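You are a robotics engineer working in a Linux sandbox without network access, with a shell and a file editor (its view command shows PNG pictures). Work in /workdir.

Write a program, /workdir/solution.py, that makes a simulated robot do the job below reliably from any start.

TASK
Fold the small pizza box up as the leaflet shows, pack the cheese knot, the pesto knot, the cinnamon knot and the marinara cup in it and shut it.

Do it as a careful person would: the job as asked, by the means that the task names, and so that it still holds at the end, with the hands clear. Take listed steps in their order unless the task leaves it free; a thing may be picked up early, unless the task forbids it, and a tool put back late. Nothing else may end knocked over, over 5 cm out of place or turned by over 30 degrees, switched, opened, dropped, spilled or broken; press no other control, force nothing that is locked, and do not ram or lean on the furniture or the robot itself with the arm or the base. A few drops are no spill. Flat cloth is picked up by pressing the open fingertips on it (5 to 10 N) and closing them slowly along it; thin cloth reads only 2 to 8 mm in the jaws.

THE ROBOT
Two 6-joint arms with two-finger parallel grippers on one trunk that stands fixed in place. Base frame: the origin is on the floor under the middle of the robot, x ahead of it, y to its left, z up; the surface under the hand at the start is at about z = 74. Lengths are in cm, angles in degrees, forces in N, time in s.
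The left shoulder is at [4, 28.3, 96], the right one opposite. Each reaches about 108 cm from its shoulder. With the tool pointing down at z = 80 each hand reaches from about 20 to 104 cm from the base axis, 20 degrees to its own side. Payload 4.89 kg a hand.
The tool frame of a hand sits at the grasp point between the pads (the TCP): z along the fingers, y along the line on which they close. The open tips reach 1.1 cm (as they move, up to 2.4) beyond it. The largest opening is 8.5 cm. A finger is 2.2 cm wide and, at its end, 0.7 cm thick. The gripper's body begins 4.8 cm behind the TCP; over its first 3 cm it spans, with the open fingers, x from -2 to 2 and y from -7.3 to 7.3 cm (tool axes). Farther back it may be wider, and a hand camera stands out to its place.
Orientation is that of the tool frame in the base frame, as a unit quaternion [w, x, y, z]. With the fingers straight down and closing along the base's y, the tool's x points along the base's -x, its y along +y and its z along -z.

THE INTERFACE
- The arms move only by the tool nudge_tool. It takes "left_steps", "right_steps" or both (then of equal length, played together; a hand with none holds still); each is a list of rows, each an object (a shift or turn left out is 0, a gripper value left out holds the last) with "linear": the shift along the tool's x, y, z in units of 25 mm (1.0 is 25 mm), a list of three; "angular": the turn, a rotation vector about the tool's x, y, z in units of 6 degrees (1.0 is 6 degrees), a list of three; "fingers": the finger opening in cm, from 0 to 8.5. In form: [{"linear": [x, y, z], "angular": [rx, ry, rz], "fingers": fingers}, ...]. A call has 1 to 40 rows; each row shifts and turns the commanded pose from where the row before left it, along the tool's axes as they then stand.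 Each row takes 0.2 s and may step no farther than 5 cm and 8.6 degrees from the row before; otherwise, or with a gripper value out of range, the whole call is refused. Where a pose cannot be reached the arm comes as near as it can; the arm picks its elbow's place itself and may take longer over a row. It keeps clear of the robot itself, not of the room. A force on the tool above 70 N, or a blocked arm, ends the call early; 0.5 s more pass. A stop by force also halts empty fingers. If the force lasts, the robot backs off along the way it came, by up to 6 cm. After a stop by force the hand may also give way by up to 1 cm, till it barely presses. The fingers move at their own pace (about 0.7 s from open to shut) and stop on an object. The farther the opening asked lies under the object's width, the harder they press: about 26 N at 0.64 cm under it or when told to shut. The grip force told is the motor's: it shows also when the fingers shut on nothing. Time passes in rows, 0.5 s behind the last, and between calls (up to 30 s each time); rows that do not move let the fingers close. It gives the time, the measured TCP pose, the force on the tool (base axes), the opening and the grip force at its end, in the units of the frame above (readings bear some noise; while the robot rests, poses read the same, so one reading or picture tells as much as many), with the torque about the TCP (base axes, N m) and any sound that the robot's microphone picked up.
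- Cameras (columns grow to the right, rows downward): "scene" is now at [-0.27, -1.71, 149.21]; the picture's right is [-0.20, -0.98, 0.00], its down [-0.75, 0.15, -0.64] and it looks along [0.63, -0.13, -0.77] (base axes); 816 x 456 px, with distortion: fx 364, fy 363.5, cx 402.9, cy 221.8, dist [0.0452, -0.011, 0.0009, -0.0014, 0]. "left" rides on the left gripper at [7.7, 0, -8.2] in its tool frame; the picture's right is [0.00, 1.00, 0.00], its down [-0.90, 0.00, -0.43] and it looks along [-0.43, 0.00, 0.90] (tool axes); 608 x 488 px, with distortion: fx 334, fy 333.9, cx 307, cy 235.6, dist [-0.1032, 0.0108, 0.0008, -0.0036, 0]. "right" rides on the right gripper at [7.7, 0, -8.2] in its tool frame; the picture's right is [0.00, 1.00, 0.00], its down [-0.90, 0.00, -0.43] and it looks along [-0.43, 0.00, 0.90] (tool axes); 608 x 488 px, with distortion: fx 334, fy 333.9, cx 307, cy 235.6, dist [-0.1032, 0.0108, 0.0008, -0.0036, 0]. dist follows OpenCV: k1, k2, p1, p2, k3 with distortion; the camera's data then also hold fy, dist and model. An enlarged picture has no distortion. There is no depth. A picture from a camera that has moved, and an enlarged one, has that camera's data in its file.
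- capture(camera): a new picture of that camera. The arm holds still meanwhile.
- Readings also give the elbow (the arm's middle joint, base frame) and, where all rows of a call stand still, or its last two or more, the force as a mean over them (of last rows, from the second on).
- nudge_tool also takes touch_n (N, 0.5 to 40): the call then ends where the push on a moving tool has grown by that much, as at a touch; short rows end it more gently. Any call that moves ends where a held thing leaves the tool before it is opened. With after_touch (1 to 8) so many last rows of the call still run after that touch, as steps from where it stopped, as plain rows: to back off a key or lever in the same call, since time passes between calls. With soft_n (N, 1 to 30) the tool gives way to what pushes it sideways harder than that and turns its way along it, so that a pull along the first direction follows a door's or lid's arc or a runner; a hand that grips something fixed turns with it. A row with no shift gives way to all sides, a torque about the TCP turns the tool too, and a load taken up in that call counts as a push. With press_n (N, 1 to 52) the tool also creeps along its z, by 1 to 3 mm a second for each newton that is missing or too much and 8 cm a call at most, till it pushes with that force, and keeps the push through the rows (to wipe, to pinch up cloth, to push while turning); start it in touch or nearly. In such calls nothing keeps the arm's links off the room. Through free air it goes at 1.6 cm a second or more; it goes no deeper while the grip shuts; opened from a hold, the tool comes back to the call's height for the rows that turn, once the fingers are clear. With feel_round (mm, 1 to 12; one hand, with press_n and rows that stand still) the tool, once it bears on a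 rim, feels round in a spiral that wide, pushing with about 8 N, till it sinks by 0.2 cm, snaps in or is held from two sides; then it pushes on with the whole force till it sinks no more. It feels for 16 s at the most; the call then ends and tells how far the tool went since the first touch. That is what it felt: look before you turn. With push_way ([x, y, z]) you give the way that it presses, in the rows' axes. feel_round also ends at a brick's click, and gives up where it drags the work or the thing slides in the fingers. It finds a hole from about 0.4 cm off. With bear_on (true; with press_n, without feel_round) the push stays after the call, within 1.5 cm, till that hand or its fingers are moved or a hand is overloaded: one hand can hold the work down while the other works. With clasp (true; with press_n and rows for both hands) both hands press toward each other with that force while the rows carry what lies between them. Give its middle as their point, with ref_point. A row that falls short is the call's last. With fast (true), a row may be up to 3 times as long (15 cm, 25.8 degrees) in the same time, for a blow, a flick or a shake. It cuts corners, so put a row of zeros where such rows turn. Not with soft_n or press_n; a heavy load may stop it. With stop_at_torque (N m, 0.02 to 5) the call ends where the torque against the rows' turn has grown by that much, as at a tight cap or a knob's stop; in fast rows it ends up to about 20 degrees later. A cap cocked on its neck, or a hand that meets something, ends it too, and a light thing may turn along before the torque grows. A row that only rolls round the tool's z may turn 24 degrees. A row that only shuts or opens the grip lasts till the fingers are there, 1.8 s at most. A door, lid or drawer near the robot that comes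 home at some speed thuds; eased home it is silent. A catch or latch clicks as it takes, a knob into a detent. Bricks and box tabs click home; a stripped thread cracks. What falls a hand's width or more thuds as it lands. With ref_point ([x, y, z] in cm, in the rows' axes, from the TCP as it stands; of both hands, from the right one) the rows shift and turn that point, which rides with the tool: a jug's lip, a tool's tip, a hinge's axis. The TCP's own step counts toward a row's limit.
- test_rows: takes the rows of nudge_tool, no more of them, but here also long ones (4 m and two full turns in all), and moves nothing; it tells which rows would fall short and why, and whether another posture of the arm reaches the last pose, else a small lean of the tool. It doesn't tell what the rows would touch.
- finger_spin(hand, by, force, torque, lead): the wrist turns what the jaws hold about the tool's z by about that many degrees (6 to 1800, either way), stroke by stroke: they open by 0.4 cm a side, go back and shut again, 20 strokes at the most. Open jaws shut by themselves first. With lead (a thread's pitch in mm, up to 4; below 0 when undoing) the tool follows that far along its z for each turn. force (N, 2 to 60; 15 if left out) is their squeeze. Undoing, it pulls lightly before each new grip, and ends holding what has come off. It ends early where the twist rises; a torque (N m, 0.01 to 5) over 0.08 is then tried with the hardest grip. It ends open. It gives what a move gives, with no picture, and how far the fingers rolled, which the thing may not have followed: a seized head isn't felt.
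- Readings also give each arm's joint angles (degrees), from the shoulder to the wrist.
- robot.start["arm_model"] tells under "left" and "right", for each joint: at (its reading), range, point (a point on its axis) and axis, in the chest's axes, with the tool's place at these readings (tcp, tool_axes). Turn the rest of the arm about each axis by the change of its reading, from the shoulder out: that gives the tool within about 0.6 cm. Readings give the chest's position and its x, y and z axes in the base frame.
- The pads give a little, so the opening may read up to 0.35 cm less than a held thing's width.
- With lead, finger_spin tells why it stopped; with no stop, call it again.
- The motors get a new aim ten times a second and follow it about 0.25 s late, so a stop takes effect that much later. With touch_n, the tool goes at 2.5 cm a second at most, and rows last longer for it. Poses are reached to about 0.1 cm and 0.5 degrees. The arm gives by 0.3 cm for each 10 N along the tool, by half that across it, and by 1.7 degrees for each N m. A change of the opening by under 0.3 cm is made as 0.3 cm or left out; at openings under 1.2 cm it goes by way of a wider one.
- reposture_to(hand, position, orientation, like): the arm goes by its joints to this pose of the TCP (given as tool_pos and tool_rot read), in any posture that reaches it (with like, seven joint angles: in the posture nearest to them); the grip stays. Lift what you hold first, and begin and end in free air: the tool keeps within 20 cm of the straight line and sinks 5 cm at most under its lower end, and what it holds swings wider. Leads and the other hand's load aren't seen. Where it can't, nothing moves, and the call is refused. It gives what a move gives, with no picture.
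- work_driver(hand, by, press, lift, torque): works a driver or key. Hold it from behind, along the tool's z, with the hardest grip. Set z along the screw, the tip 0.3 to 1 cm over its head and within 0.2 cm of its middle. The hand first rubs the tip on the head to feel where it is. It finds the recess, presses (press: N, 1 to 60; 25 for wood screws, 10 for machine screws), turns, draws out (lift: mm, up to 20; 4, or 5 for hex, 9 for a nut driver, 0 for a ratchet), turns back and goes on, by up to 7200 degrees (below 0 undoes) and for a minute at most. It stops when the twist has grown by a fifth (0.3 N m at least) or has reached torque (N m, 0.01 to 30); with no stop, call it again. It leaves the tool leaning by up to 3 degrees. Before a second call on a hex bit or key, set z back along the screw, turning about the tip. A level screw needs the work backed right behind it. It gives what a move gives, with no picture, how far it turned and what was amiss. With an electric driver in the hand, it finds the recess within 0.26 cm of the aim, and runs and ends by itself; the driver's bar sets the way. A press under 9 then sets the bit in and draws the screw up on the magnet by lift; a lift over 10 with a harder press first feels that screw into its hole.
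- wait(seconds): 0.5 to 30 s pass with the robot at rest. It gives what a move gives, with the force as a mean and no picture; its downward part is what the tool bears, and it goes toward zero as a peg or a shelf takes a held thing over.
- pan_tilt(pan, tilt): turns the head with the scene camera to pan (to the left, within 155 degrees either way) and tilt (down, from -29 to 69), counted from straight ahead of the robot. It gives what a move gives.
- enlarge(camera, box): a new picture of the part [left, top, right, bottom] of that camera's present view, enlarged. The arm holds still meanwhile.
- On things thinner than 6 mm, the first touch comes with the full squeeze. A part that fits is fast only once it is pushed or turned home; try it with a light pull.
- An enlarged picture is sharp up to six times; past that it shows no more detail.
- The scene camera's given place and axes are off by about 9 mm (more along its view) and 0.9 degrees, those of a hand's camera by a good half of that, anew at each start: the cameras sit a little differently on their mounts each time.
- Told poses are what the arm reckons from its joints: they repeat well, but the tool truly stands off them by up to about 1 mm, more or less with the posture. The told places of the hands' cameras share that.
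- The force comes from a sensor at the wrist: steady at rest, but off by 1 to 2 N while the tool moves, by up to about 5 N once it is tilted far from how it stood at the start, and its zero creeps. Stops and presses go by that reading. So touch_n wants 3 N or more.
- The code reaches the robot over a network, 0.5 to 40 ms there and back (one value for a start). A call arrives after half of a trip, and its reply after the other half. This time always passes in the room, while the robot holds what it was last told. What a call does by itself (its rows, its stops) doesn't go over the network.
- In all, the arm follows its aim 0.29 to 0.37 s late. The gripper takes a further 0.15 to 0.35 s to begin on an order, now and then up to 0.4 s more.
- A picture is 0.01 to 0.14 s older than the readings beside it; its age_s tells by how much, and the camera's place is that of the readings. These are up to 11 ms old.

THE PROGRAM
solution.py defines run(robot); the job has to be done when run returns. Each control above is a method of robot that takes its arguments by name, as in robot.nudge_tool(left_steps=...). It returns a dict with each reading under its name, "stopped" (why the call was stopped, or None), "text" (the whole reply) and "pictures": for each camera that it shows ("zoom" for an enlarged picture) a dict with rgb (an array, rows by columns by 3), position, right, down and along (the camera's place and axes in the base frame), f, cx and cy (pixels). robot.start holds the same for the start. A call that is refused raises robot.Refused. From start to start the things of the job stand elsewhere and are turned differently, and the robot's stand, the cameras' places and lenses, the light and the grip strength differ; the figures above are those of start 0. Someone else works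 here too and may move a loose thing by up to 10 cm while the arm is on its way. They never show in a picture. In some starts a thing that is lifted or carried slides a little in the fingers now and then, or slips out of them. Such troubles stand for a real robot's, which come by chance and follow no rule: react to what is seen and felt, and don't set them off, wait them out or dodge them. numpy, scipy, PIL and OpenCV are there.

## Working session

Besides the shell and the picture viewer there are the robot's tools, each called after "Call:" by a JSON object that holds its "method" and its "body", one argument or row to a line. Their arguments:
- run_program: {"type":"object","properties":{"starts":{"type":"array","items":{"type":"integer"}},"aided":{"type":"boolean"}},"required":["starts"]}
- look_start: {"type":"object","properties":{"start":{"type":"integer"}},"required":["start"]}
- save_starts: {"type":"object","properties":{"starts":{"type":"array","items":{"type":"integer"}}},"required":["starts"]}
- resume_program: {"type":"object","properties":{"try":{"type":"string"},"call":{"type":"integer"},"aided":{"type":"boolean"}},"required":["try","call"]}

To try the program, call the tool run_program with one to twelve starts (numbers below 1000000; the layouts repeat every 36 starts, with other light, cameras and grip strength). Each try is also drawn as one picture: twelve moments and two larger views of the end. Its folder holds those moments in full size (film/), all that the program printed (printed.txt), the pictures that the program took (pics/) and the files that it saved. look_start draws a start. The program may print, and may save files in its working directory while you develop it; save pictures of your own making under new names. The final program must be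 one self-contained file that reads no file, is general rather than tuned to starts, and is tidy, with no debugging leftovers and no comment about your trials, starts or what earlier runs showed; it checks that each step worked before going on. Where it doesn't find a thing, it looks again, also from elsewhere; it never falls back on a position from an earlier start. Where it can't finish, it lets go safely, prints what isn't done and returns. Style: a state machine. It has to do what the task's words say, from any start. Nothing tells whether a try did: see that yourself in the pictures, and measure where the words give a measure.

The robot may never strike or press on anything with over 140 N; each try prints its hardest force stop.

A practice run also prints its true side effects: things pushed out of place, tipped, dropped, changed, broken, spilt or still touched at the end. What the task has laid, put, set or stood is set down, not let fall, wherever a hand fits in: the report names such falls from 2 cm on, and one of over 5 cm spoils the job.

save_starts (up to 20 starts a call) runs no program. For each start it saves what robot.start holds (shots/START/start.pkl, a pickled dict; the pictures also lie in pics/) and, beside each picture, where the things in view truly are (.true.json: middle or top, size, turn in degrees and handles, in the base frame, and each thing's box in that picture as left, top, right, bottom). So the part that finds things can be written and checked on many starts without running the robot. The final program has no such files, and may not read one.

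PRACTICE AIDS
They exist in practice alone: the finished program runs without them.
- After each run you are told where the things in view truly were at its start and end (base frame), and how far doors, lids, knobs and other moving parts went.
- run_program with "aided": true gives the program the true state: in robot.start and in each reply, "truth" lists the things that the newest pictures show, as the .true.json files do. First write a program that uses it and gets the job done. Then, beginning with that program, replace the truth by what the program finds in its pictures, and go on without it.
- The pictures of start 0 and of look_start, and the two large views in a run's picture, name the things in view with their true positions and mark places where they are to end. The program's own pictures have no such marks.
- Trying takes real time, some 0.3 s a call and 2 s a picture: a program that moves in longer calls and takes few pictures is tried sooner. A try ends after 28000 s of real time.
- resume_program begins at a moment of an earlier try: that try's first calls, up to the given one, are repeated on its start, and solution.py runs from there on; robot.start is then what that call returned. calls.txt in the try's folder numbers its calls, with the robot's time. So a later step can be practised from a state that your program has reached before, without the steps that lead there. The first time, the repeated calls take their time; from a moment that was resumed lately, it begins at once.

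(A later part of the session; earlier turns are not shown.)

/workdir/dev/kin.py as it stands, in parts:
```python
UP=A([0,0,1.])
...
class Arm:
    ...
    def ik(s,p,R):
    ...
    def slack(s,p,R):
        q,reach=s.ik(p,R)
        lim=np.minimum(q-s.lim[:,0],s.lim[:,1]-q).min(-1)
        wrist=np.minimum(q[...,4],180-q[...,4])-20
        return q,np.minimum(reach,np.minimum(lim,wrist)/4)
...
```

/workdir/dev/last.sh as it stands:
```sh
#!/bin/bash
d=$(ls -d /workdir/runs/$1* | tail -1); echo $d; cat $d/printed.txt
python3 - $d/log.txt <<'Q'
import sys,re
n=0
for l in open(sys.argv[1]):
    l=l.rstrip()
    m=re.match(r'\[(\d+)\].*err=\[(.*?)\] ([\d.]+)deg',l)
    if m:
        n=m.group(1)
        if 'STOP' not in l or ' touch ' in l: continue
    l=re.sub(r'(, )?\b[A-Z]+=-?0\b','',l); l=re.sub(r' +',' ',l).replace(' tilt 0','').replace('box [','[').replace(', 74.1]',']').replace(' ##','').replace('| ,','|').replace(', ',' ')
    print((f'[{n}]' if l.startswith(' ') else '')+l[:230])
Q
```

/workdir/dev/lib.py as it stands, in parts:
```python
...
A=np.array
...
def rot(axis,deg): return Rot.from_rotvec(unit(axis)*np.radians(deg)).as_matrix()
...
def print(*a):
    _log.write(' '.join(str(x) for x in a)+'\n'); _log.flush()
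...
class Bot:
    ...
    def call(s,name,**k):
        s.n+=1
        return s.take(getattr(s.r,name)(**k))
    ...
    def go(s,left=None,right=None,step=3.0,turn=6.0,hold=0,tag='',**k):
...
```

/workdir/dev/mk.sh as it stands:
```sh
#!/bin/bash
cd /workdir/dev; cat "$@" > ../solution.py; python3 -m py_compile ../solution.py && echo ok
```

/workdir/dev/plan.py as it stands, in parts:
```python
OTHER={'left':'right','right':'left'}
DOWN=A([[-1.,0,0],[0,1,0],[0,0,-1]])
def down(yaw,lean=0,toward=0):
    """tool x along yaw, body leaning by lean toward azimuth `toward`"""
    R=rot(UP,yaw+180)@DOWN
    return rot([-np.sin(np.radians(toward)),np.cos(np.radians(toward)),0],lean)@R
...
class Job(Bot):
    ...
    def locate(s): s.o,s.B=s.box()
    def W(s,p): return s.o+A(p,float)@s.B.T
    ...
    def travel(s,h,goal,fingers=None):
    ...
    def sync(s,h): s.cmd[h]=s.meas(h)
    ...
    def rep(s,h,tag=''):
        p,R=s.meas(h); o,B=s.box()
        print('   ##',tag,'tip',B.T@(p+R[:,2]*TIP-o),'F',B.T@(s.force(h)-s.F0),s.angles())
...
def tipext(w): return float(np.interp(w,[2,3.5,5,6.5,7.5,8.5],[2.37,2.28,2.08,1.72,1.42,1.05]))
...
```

```bash
cd /workdir; ls runs/037* >/dev/null && dev/last.sh 037 | sed -E 's/ (LFE|RFE|IW|FW|WT|LBE|RBE|LS|RS)=[0-9]+//g'
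```

```text
/workdir/runs/037_start13
[3] holder tip [-0.09 -9.33 5.52] F [-1.11 -1.42 0.4 ] [62.2 6.8] -142.0 | BW=27
[4] holder tip [-0.1 -9.29 5.5 ] F [ 0.64 -2.91 10.3 ] [62.2 6.8] -142.0 | BW=27
[6] behind tip [ 0.02 35.52 0.63] F [0. 0. 0.] [62.2 6.8] -142.0 | LLW=91 L=-3 LF=68 RLW=94
[7] T32 tip [ 0.01 30.82 9.53] F [-0.15 0.62 -0.2 ] [62.2 6.8] -142.0 | LLW=91 L=-1 LF=69 RLW=94
[8] T60 tip [ 0.07 22.72 17.33] F [ 0.01 0.5 -0.3 ] [62.2 6.8] -142.0 | LLW=91 L=3 LF=68 RLW=94
[9] T90 tip [ 0.11 10.88 19.8 ] F [ 0.15 0.52 -0.6 ] [62.2 6.8 74.2] -142.0 | LLW=91 L=7 LF=68 RLW=94
[10] T128 tip [ 0.15 3.36 14.59] F [-0.03 1.42 0.1 ] [62.2 6.8 74.2] -142.0 | LLW=91 L=37 LF=68 RLW=94
[11] ready tip [ 0.07 -12.98 7.53] F [-0.5 -1.13 -1.2 ] [62.1 7.0] -142.0 | BW=91 LLW=91 L=36 LF=68 RLW=94
[12] T140 tip [ 0.07 3.01 11.92] F [-0.08 0.06 1. ] [62.0 7.1] -142.0 | BW=91 LLW=91 L=48 LF=68 RLW=94
[13] T150 tip [0.13 2.89 9.83] F [0.15 0.52 1.2 ] [62.0 7.1] -142.0 | BW=91 LLW=91 L=58 LF=68 RLW=94
[14] T164 tip [0.15 2.31 8.55] F [0.72 2.23 3. ] [60.6 8.9] -142.0 | BW=91 LLW=91 L=66 LF=70 RLW=94
[15] tuck tip [ 0.14 -7.78 7.47] F [-1.18 -3.14 -0.7 ] [60.6 9.0] -142.0 | BW=91 LLW=91 L=65 LF=117 RLW=94
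[16] tuck tip [ 0.12 -6.79 7.47] F [-0.25 -3.74 -0.8 ] [60.6 9.0] -142.0 | BW=91 LLW=91 L=66 LF=131 RLW=94
[17] tuck tip [ 0.09 -6.04 7.5 ] F [ -0.3 -10.3 -0.9] [60.6 9.0] -142.0 | BW=85 LLW=91 L=71 LF=134 RLW=94
[18] T172 tip [0.1 2.18 7.89] F [ 2.13 5.32 17.2 ] [60.6 8.9 74.2] -142.0 | BW=86 LLW=90 L=77 LF=129 RLW=93
[19] alone tip [0.2 1.93 7.13] F [0.48 0.13 0.8 ] [60.6 8.9] -142.0 | BW=87 LLW=90 L=82 LF=92 RLW=93
[20] home tip [0.13 1.82 5.5 ] F [ 3.23 -1.38 11.8 ] [60.6 8.9] -142.0 | BW=88 LLW=90 L=94 LF=85 RLW=93
[21] eased tip [0.24 2.14 8.27] F [ 0.17 -0.26 -0.5 ] [60.7 8.9 74.2] -142.0 | BW=88 LLW=90 L=94 LF=85 RLW=93
[22] free tip [ 0.3 2.15 25.02] F [ 0.3 -0.11 -0.9 ] [60.7 8.9 74.2] -142.0 | L=94 LF=85 RLW=93
[24] rest tip [38.66 24.27 31.64] F [-0.25 -0.32 0. ] [60.7 8.9 74.2] -142.0 | LLW=90 L=94 LF=85
[24] rest tip [38.66 24.27 31.64] F [-0.25 -0.32 0. ] [60.7 8.9 74.2] -142.0 | LLW=90 L=94 LF=85
```

View /workdir/pics/tv0.png

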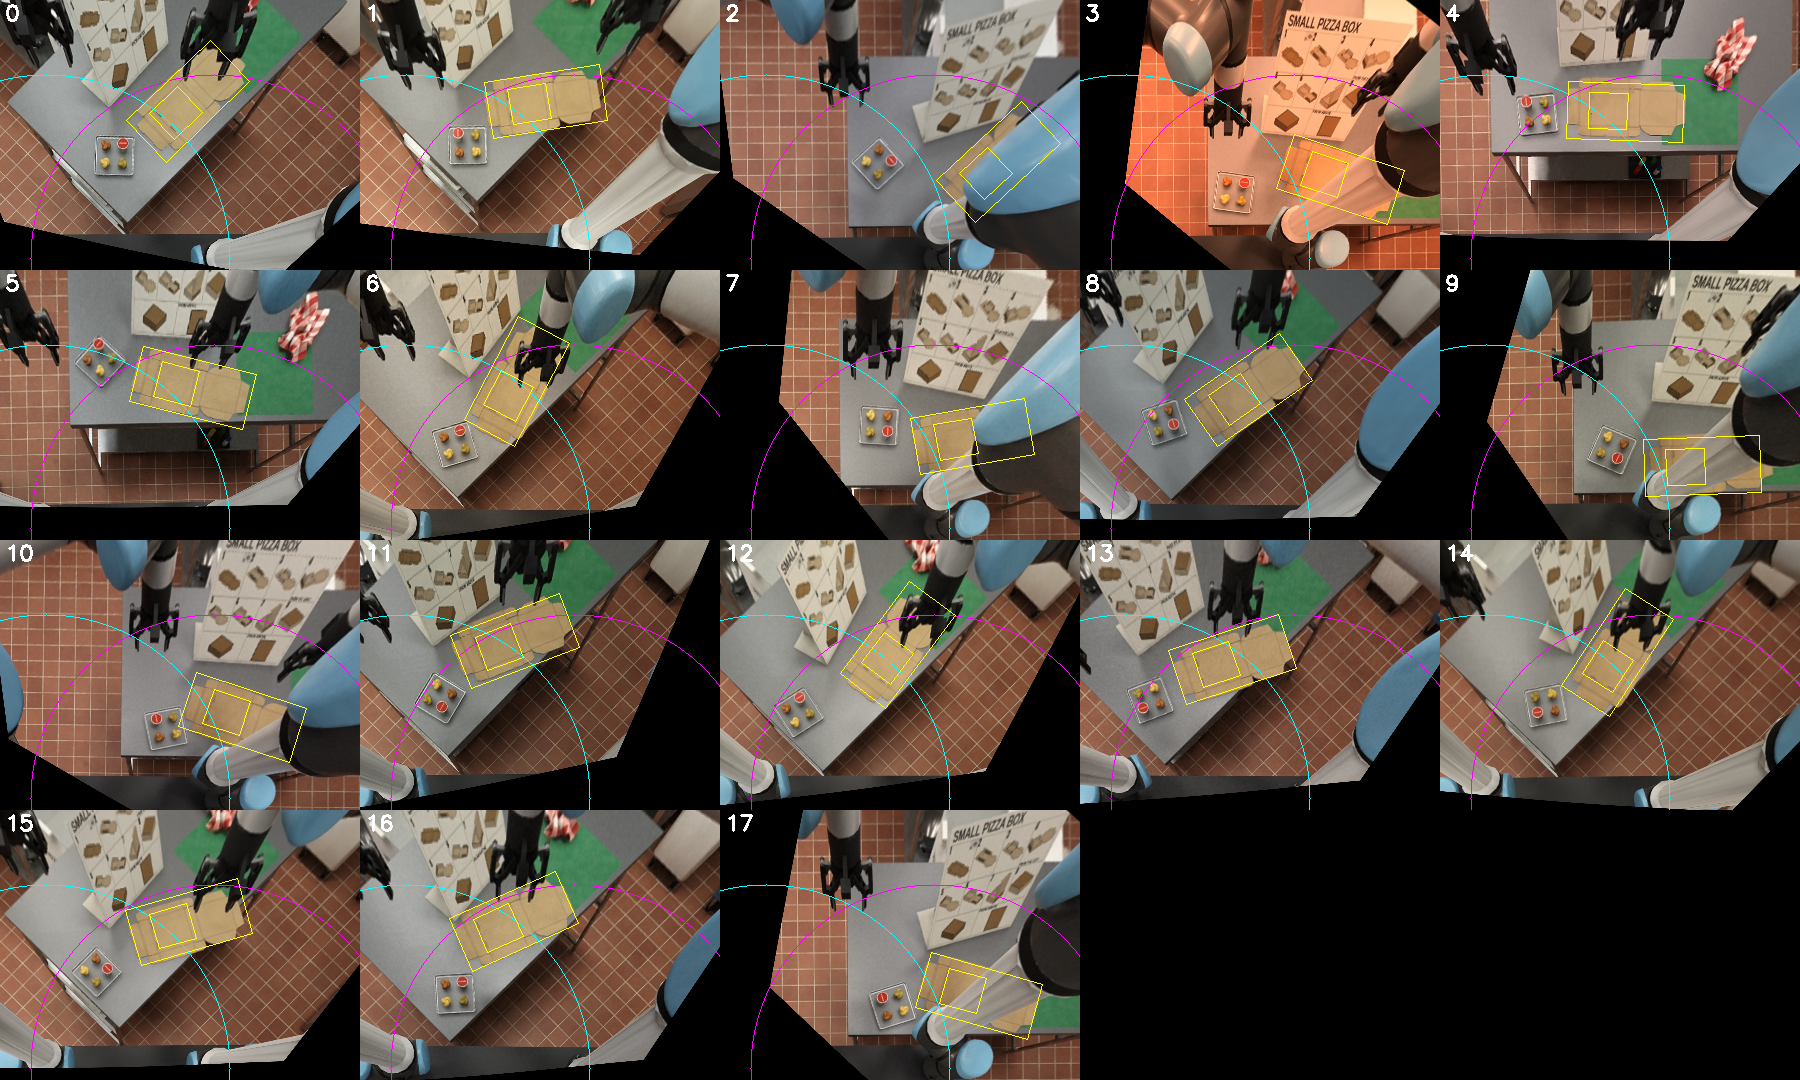

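View /workdir/pics/tv1.png

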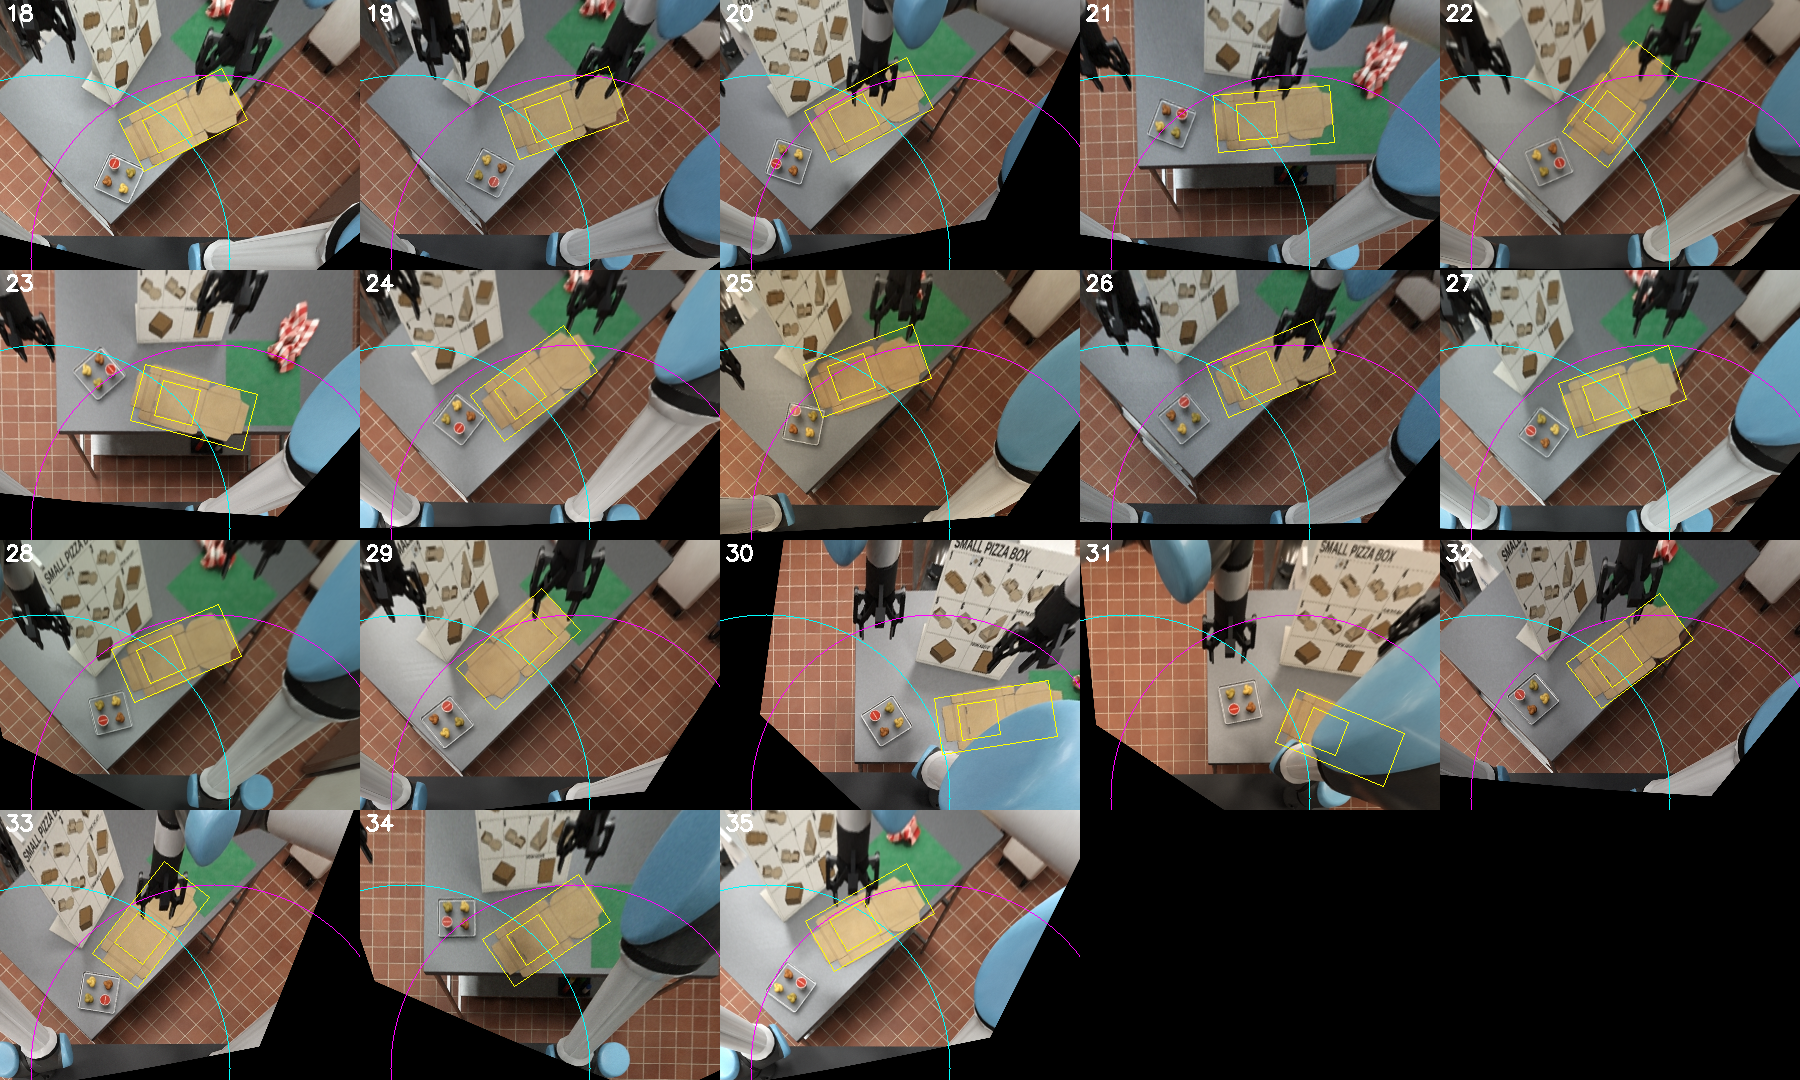

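```bash
cd /workdir/dev; cat vis.py tv.py; ls ../shots/0 ../shots/0/pics; python3 - <<'Q'
import json,glob
f=glob.glob('/workdir/shots/13/pics/*scene.true.json')[0]
d=json.load(open(f))
for t in (d if isinstance(d,list) else d['things'])[:16]: print(str(t)[:260])
Q
```

```text
import numpy as np, cv2, pickle, json
def project(pic,P):
    P=np.asarray(P,float); d=P-np.asarray(pic['position'])
    z=d@np.asarray(pic['along']); z=np.where(z>1e-3,z,1e-3)
    x=d@np.asarray(pic['right'])/z; y=d@np.asarray(pic['down'])/z
    if 'dist' in pic:
        k1,k2,p1,p2,k3=pic['dist']; r2=x*x+y*y; g=1+r2*(k1+r2*(k2+r2*k3))
        bad=r2>2.5
        x,y=x*g+2*p1*x*y+p2*(r2+2*x*x), y*g+p1*(r2+2*y*y)+2*p2*x*y
        x=np.where(bad,1e3,x)
    return np.stack([pic['cx']+pic['f']*x,pic['cy']+pic.get('fy',pic['f'])*y],-1)
def topview(pic,x0,x1,y0,y1,res,z=74):
    xs=np.arange(x1,x0,-res); ys=np.arange(y1,y0,-res)
    X,Y=np.meshgrid(xs,ys,indexing='ij')
    uv=project(pic,np.stack([X,Y,np.full_like(X,z)],-1)).astype(np.float32)
    return cv2.remap(pic['rgb'],uv[...,0],uv[...,1],cv2.INTER_LINEAR)
def truth(s):
    T={}
    for c in ['scene','left','right']:
        for t in json.load(open(f'/workdir/shots/{s}/pics/000_{c}.true.json'))['things']: T[t['name']]=t
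    return T
def start(s): return pickle.load(open(f'/workdir/shots/{s}/start.pkl','rb'))
def loadpic(path):
    from PIL import Image
    d=json.load(open(path[:-4]+'.json')); d={k:(np.array(v) if isinstance(v,list) else v) for k,v in d.items()}
    d['rgb']=np.array(Image.open(path).convert('RGB')); return d
from vis import *
from PIL import Image
res=0.5
for k in range(2):
    tiles=[]
    for s in range(18*k,18*k+18):
        d=start(s); T=truth(s)
        im=topview(d['pictures']['scene'],0,135,-115,65,res).copy()
        px=lambda x,y:(int((65-y)/res),int((135-x)/res))
        cv2.circle(im,px(6,42),int(92/res),(0,255,255),1); cv2.circle(im,px(6,-42),int(92/res),(255,0,255),1)
        b=T['small pizza box']; a=np.radians(b['yaw']); R=np.array([[np.cos(a),-np.sin(a)],[np.sin(a),np.cos(a)]])
        for rect in ([(-14.3,-20.5),(14.3,-20.5),(14.3,37.5),(-14.3,37.5)],[(-9,-9.6),(9,-9.6),(9,9.6),(-9,9.6)]):
            cv2.polylines(im,[np.array([px(*(R@p+b['centre'][:2])) for p in np.array(rect)])],True,(255,255,0),1)
        cv2.putText(im,str(s),(5,20),0,0.7,(255,255,255),2)
        tiles.append(im)
    tiles+= [tiles[0]*0]*2
    Image.fromarray(np.vstack([np.hstack(tiles[i*5:i*5+5]) for i in range(4)])).save(f'/workdir/pics/tv{k}.png')
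../shots/0:
pics
start.pkl

../shots/0/pics:
000_left.json
000_left.png
000_left.true.json
000_right.json
000_right.png
000_right.true.json
000_scene.json
000_scene.png
000_scene.true.json
{'name': 'small pizza box', 'centre': [72.6, -3.1, 74.1], 'size': [18.3, 19.3, 0.3], 'yaw': -162.0, 'tilt': 0, 'foot_top_z': [74.0, 74.3], 'box': [400, 188, 473, 237]}
{'name': 'cheese knot', 'centre': [60.9, 28.3, 75.7], 'size': [4.8, 4.6, 2.7], 'yaw': 111.0, 'tilt': 0, 'foot_top_z': [74.4, 77.1], 'box': [323, 222, 338, 235]}
{'name': 'small pizza box inside', 'top': [72.7, -3.3, 74.3], 'size': [15.6, 15.6], 'yaw': -162.0}
{'name': 'pesto knot', 'centre': [57.9, 36.1, 75.7], 'size': [4.8, 4.6, 2.7], 'yaw': 161.0, 'tilt': 0, 'foot_top_z': [74.4, 77.1], 'box': [293, 228, 310, 242]}
{'name': 'cinnamon knot', 'centre': [53.1, 25.3, 75.7], 'size': [4.8, 4.6, 2.7], 'yaw': -149.0, 'tilt': 0, 'foot_top_z': [74.4, 77.1], 'box': [325, 242, 342, 258]}
{'name': 'marinara cup', 'centre': [50.0, 33.1, 75.7], 'size': [5.2, 5.2, 2.7], 'yaw': 111.0, 'tilt': 0, 'foot_top_z': [74.4, 77.1], 'box': [293, 247, 312, 266]}
{'name': 'small pizza box right side', 'centre': [61.5, -6.7, 74.1], 'moves': 'turns', 'axis': [-0.3, 0.95, 0.0], 'pivot': [63.9, -5.9, 74.1], 'now': 0.0, 'shut_open': [90.0, 0.0], 'box': [413, 227, 479, 250]}
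{'name': 'order tray', 'centre': [55.5, 30.7, 74.6], 'size': [19.0, 19.0, 1.2], 'yaw': 111.0, 'tilt': 0, 'foot_top_z': [74.0, 75.2], 'box': [283, 215, 356, 279]}
{'name': 'small pizza box right front ear', 'centre': [57.8, 5.0, 74.1], 'handles': [[57.5, 7.3, 74.1]], 'moves': 'turns', 'axis': [0.95, 0.3, 0.0], 'pivot': [58.6, 2.2, 74.1], 'now': -0.0, 'shut_open': [90.0, 0.0], 'box': [395, 238, 418, 253]}
{'name': 'small pizza box right back ear', 'centre': [65.2, -18.3, 74.1], 'handles': [[66.2, -20.2, 74.1]], 'moves': 'turns', 'axis': [-0.95, -0.3, 0.0], 'pivot': [64.2, -15.6, 74.1], 'now': 0.0, 'shut_open': [90.0, 0.0], 'box': [473, 224, 495, 239]}
{'name': 'small pizza box front wall', 'centre': [68.9, 8.5, 74.1], 'moves': 'turns', 'axis': [0.95, 0.3, 0.0], 'pivot': [69.7, 6.1, 74.1], 'now': -0.0, 'shut_open': [90.0, 0.0], 'box': [384, 196, 413, 241]}
{'name': 'small pizza box wall top', 'centre': [68.1, 11.3, 74.1], 'moves': 'turns', 'axis': [0.95, 0.3, 0.0], 'pivot': [68.2, 10.9, 74.1], 'now': -0.0, 'shut_open': [90.0, 0.0], 'box': [383, 199, 396, 240]}
{'name': 'small pizza box back wall', 'centre': [76.3, -14.8, 74.1], 'moves': 'turns', 'axis': [-0.95, -0.3, 0.0], 'pivot': [75.6, -12.3, 74.1], 'now': -0.0, 'shut_open': [90.0, 0.0], 'box': [454, 185, 489, 227]}
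{'name': 'small pizza box inner wall', 'centre': [67.2, 14.0, 74.1], 'handles': [[66.7, 15.6, 74.1]], 'moves': 'turns', 'axis': [0.95, 0.3, 0.0], 'pivot': [68.0, 11.6, 74.1], 'now': 0.0, 'shut_open': [90.0, 0.0], 'box': [369, 199, 393, 242]}
{'name': 'small pizza box right lid wing', 'centre': [69.8, -29.5, 74.1], 'handles': [[68.7, -31.1, 74.1]], 'moves': 'turns', 'axis': [-0.3, 0.95, 0.0], 'pivot': [71.6, -28.6, 74.1], 'now': 0.0, 'shut_open': [90.0, 0.0], 'box': [490, 214, 542, 230]}
{'name': 'small pizza box left side', 'centre': [83.8, 0.4, 74.1], 'moves': 'turns', 'axis': [0.3, -0.95, 0.0], 'pivot': [81.3, -0.4, 74.1], 'now': -0.0, 'shut_open': [90.0, 0.0], 'box': [398, 178, 453, 196]}
```

```bash
cd /workdir/dev; cat > e10.py <<'Q'

import pickle
def run(robot):
    s=Job(robot); s.locate(); s.F0=0; data=[]
    def shot(c,tag):
        r=s.call('capture',camera=c); data.append((tag,c,{k:v for k,v in r.items() if k!='text'},dict(s.T)))
    way={}
    for h in OTHER:
        k=s.arm[h].side; way[h]=[(A([34,56*k,112.]),rot(UP,28*k)@DOWN,0)]
    s.go(**way,step=4,hold=2); shot('scene','parked')
    def lookpose(h,target,d,yaws):
        best=None
        for yaw in yaws:
            for lean in(0,15,30,45):
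                v=s.arm[h].base-target; R=down(yaw,lean,np.degrees(np.arctan2(v[1],v[0])))
                p=target-R@A([-.19,0,.98])*d-R@A([7.7,0,-8.2])
                if s.arm[h].slack(p,R)[1]>1.5:
                    if best is None or lean<best[0]: best=(lean,p,R)
                    break
        return best and best[1:]
    yaw=s.T['small pizza box']['yaw']; s.ceiling=28
    for h in('right','left'):
        for tgt,d,yaws in(((0,7,0),42,[yaw]),((0,7,0),42,[yaw+180]),((0,0,0),42,[yaw+90,yaw-90])):
            g=lookpose(h,s.W(tgt),d,yaws)
            if g: s.travel(h,g); s.go(**{h:[s.cmd[h]]},hold=1); shot(h,'blank')
        if h=='left':
            g=lookpose(h,A(s.T['order tray']['centre']),30,[0,90,180,270]); s.travel(h,g); s.go(**{h:[s.cmd[h]]},hold=1); shot(h,'tray')
        k=s.arm[h].side; s.travel(h,(A([34,56*k,112.]),rot(UP,28*k)@DOWN))
    pickle.dump(data,open('data.pkl','wb'))
    h='right'; s.ceiling=9
    for op,force,shift,turn in((6,10,(0,4,0),0),(6,10,(0,0,0),-12),(6,6,(0,-4,0),12),(3,10,(0,3,0),-10)):
        s.locate(); R=s.B@down(0); R=max((R,s.B@down(180)),key=lambda R:s.arm[h].slack(s.W((0,4,3)),R)[1]-abs(s.arm[h].ik(s.W((0,4,3)),R)[0][5])/50)
        p=s.W((0,4,0.3+tipext(op)))
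        if s.cmd[h][0][2]>90: s.travel(h,(p+UP*8,R),op)
        s.sync(h); s.go(**{h:[(p+UP*1,R,op)]},hold=3); s.go(**{h:[(p-UP,R)]},touch_n=4,step=.3,tag='touch')
        s.go(**{h:[s.cmd[h]]},hold=3,press_n=force); s.rep(h,'pressed op %.1f'%s.last[h+'_opening']); p,R=s.cmd[h]
        s.go(**{h:[(p+A(shift),rot(UP,turn)@R)]},step=.6,turn=1.5,press_n=force,hold=1); s.rep(h,f'drag {shift} {turn} op %.1f'%s.last[h+'_opening'])
        p,R=s.cmd[h]; s.go(**{h:[(p+UP*3,R)]})
Q
./mk.sh lib.py kin.py plan.py e10.py
```

```text
ok
```

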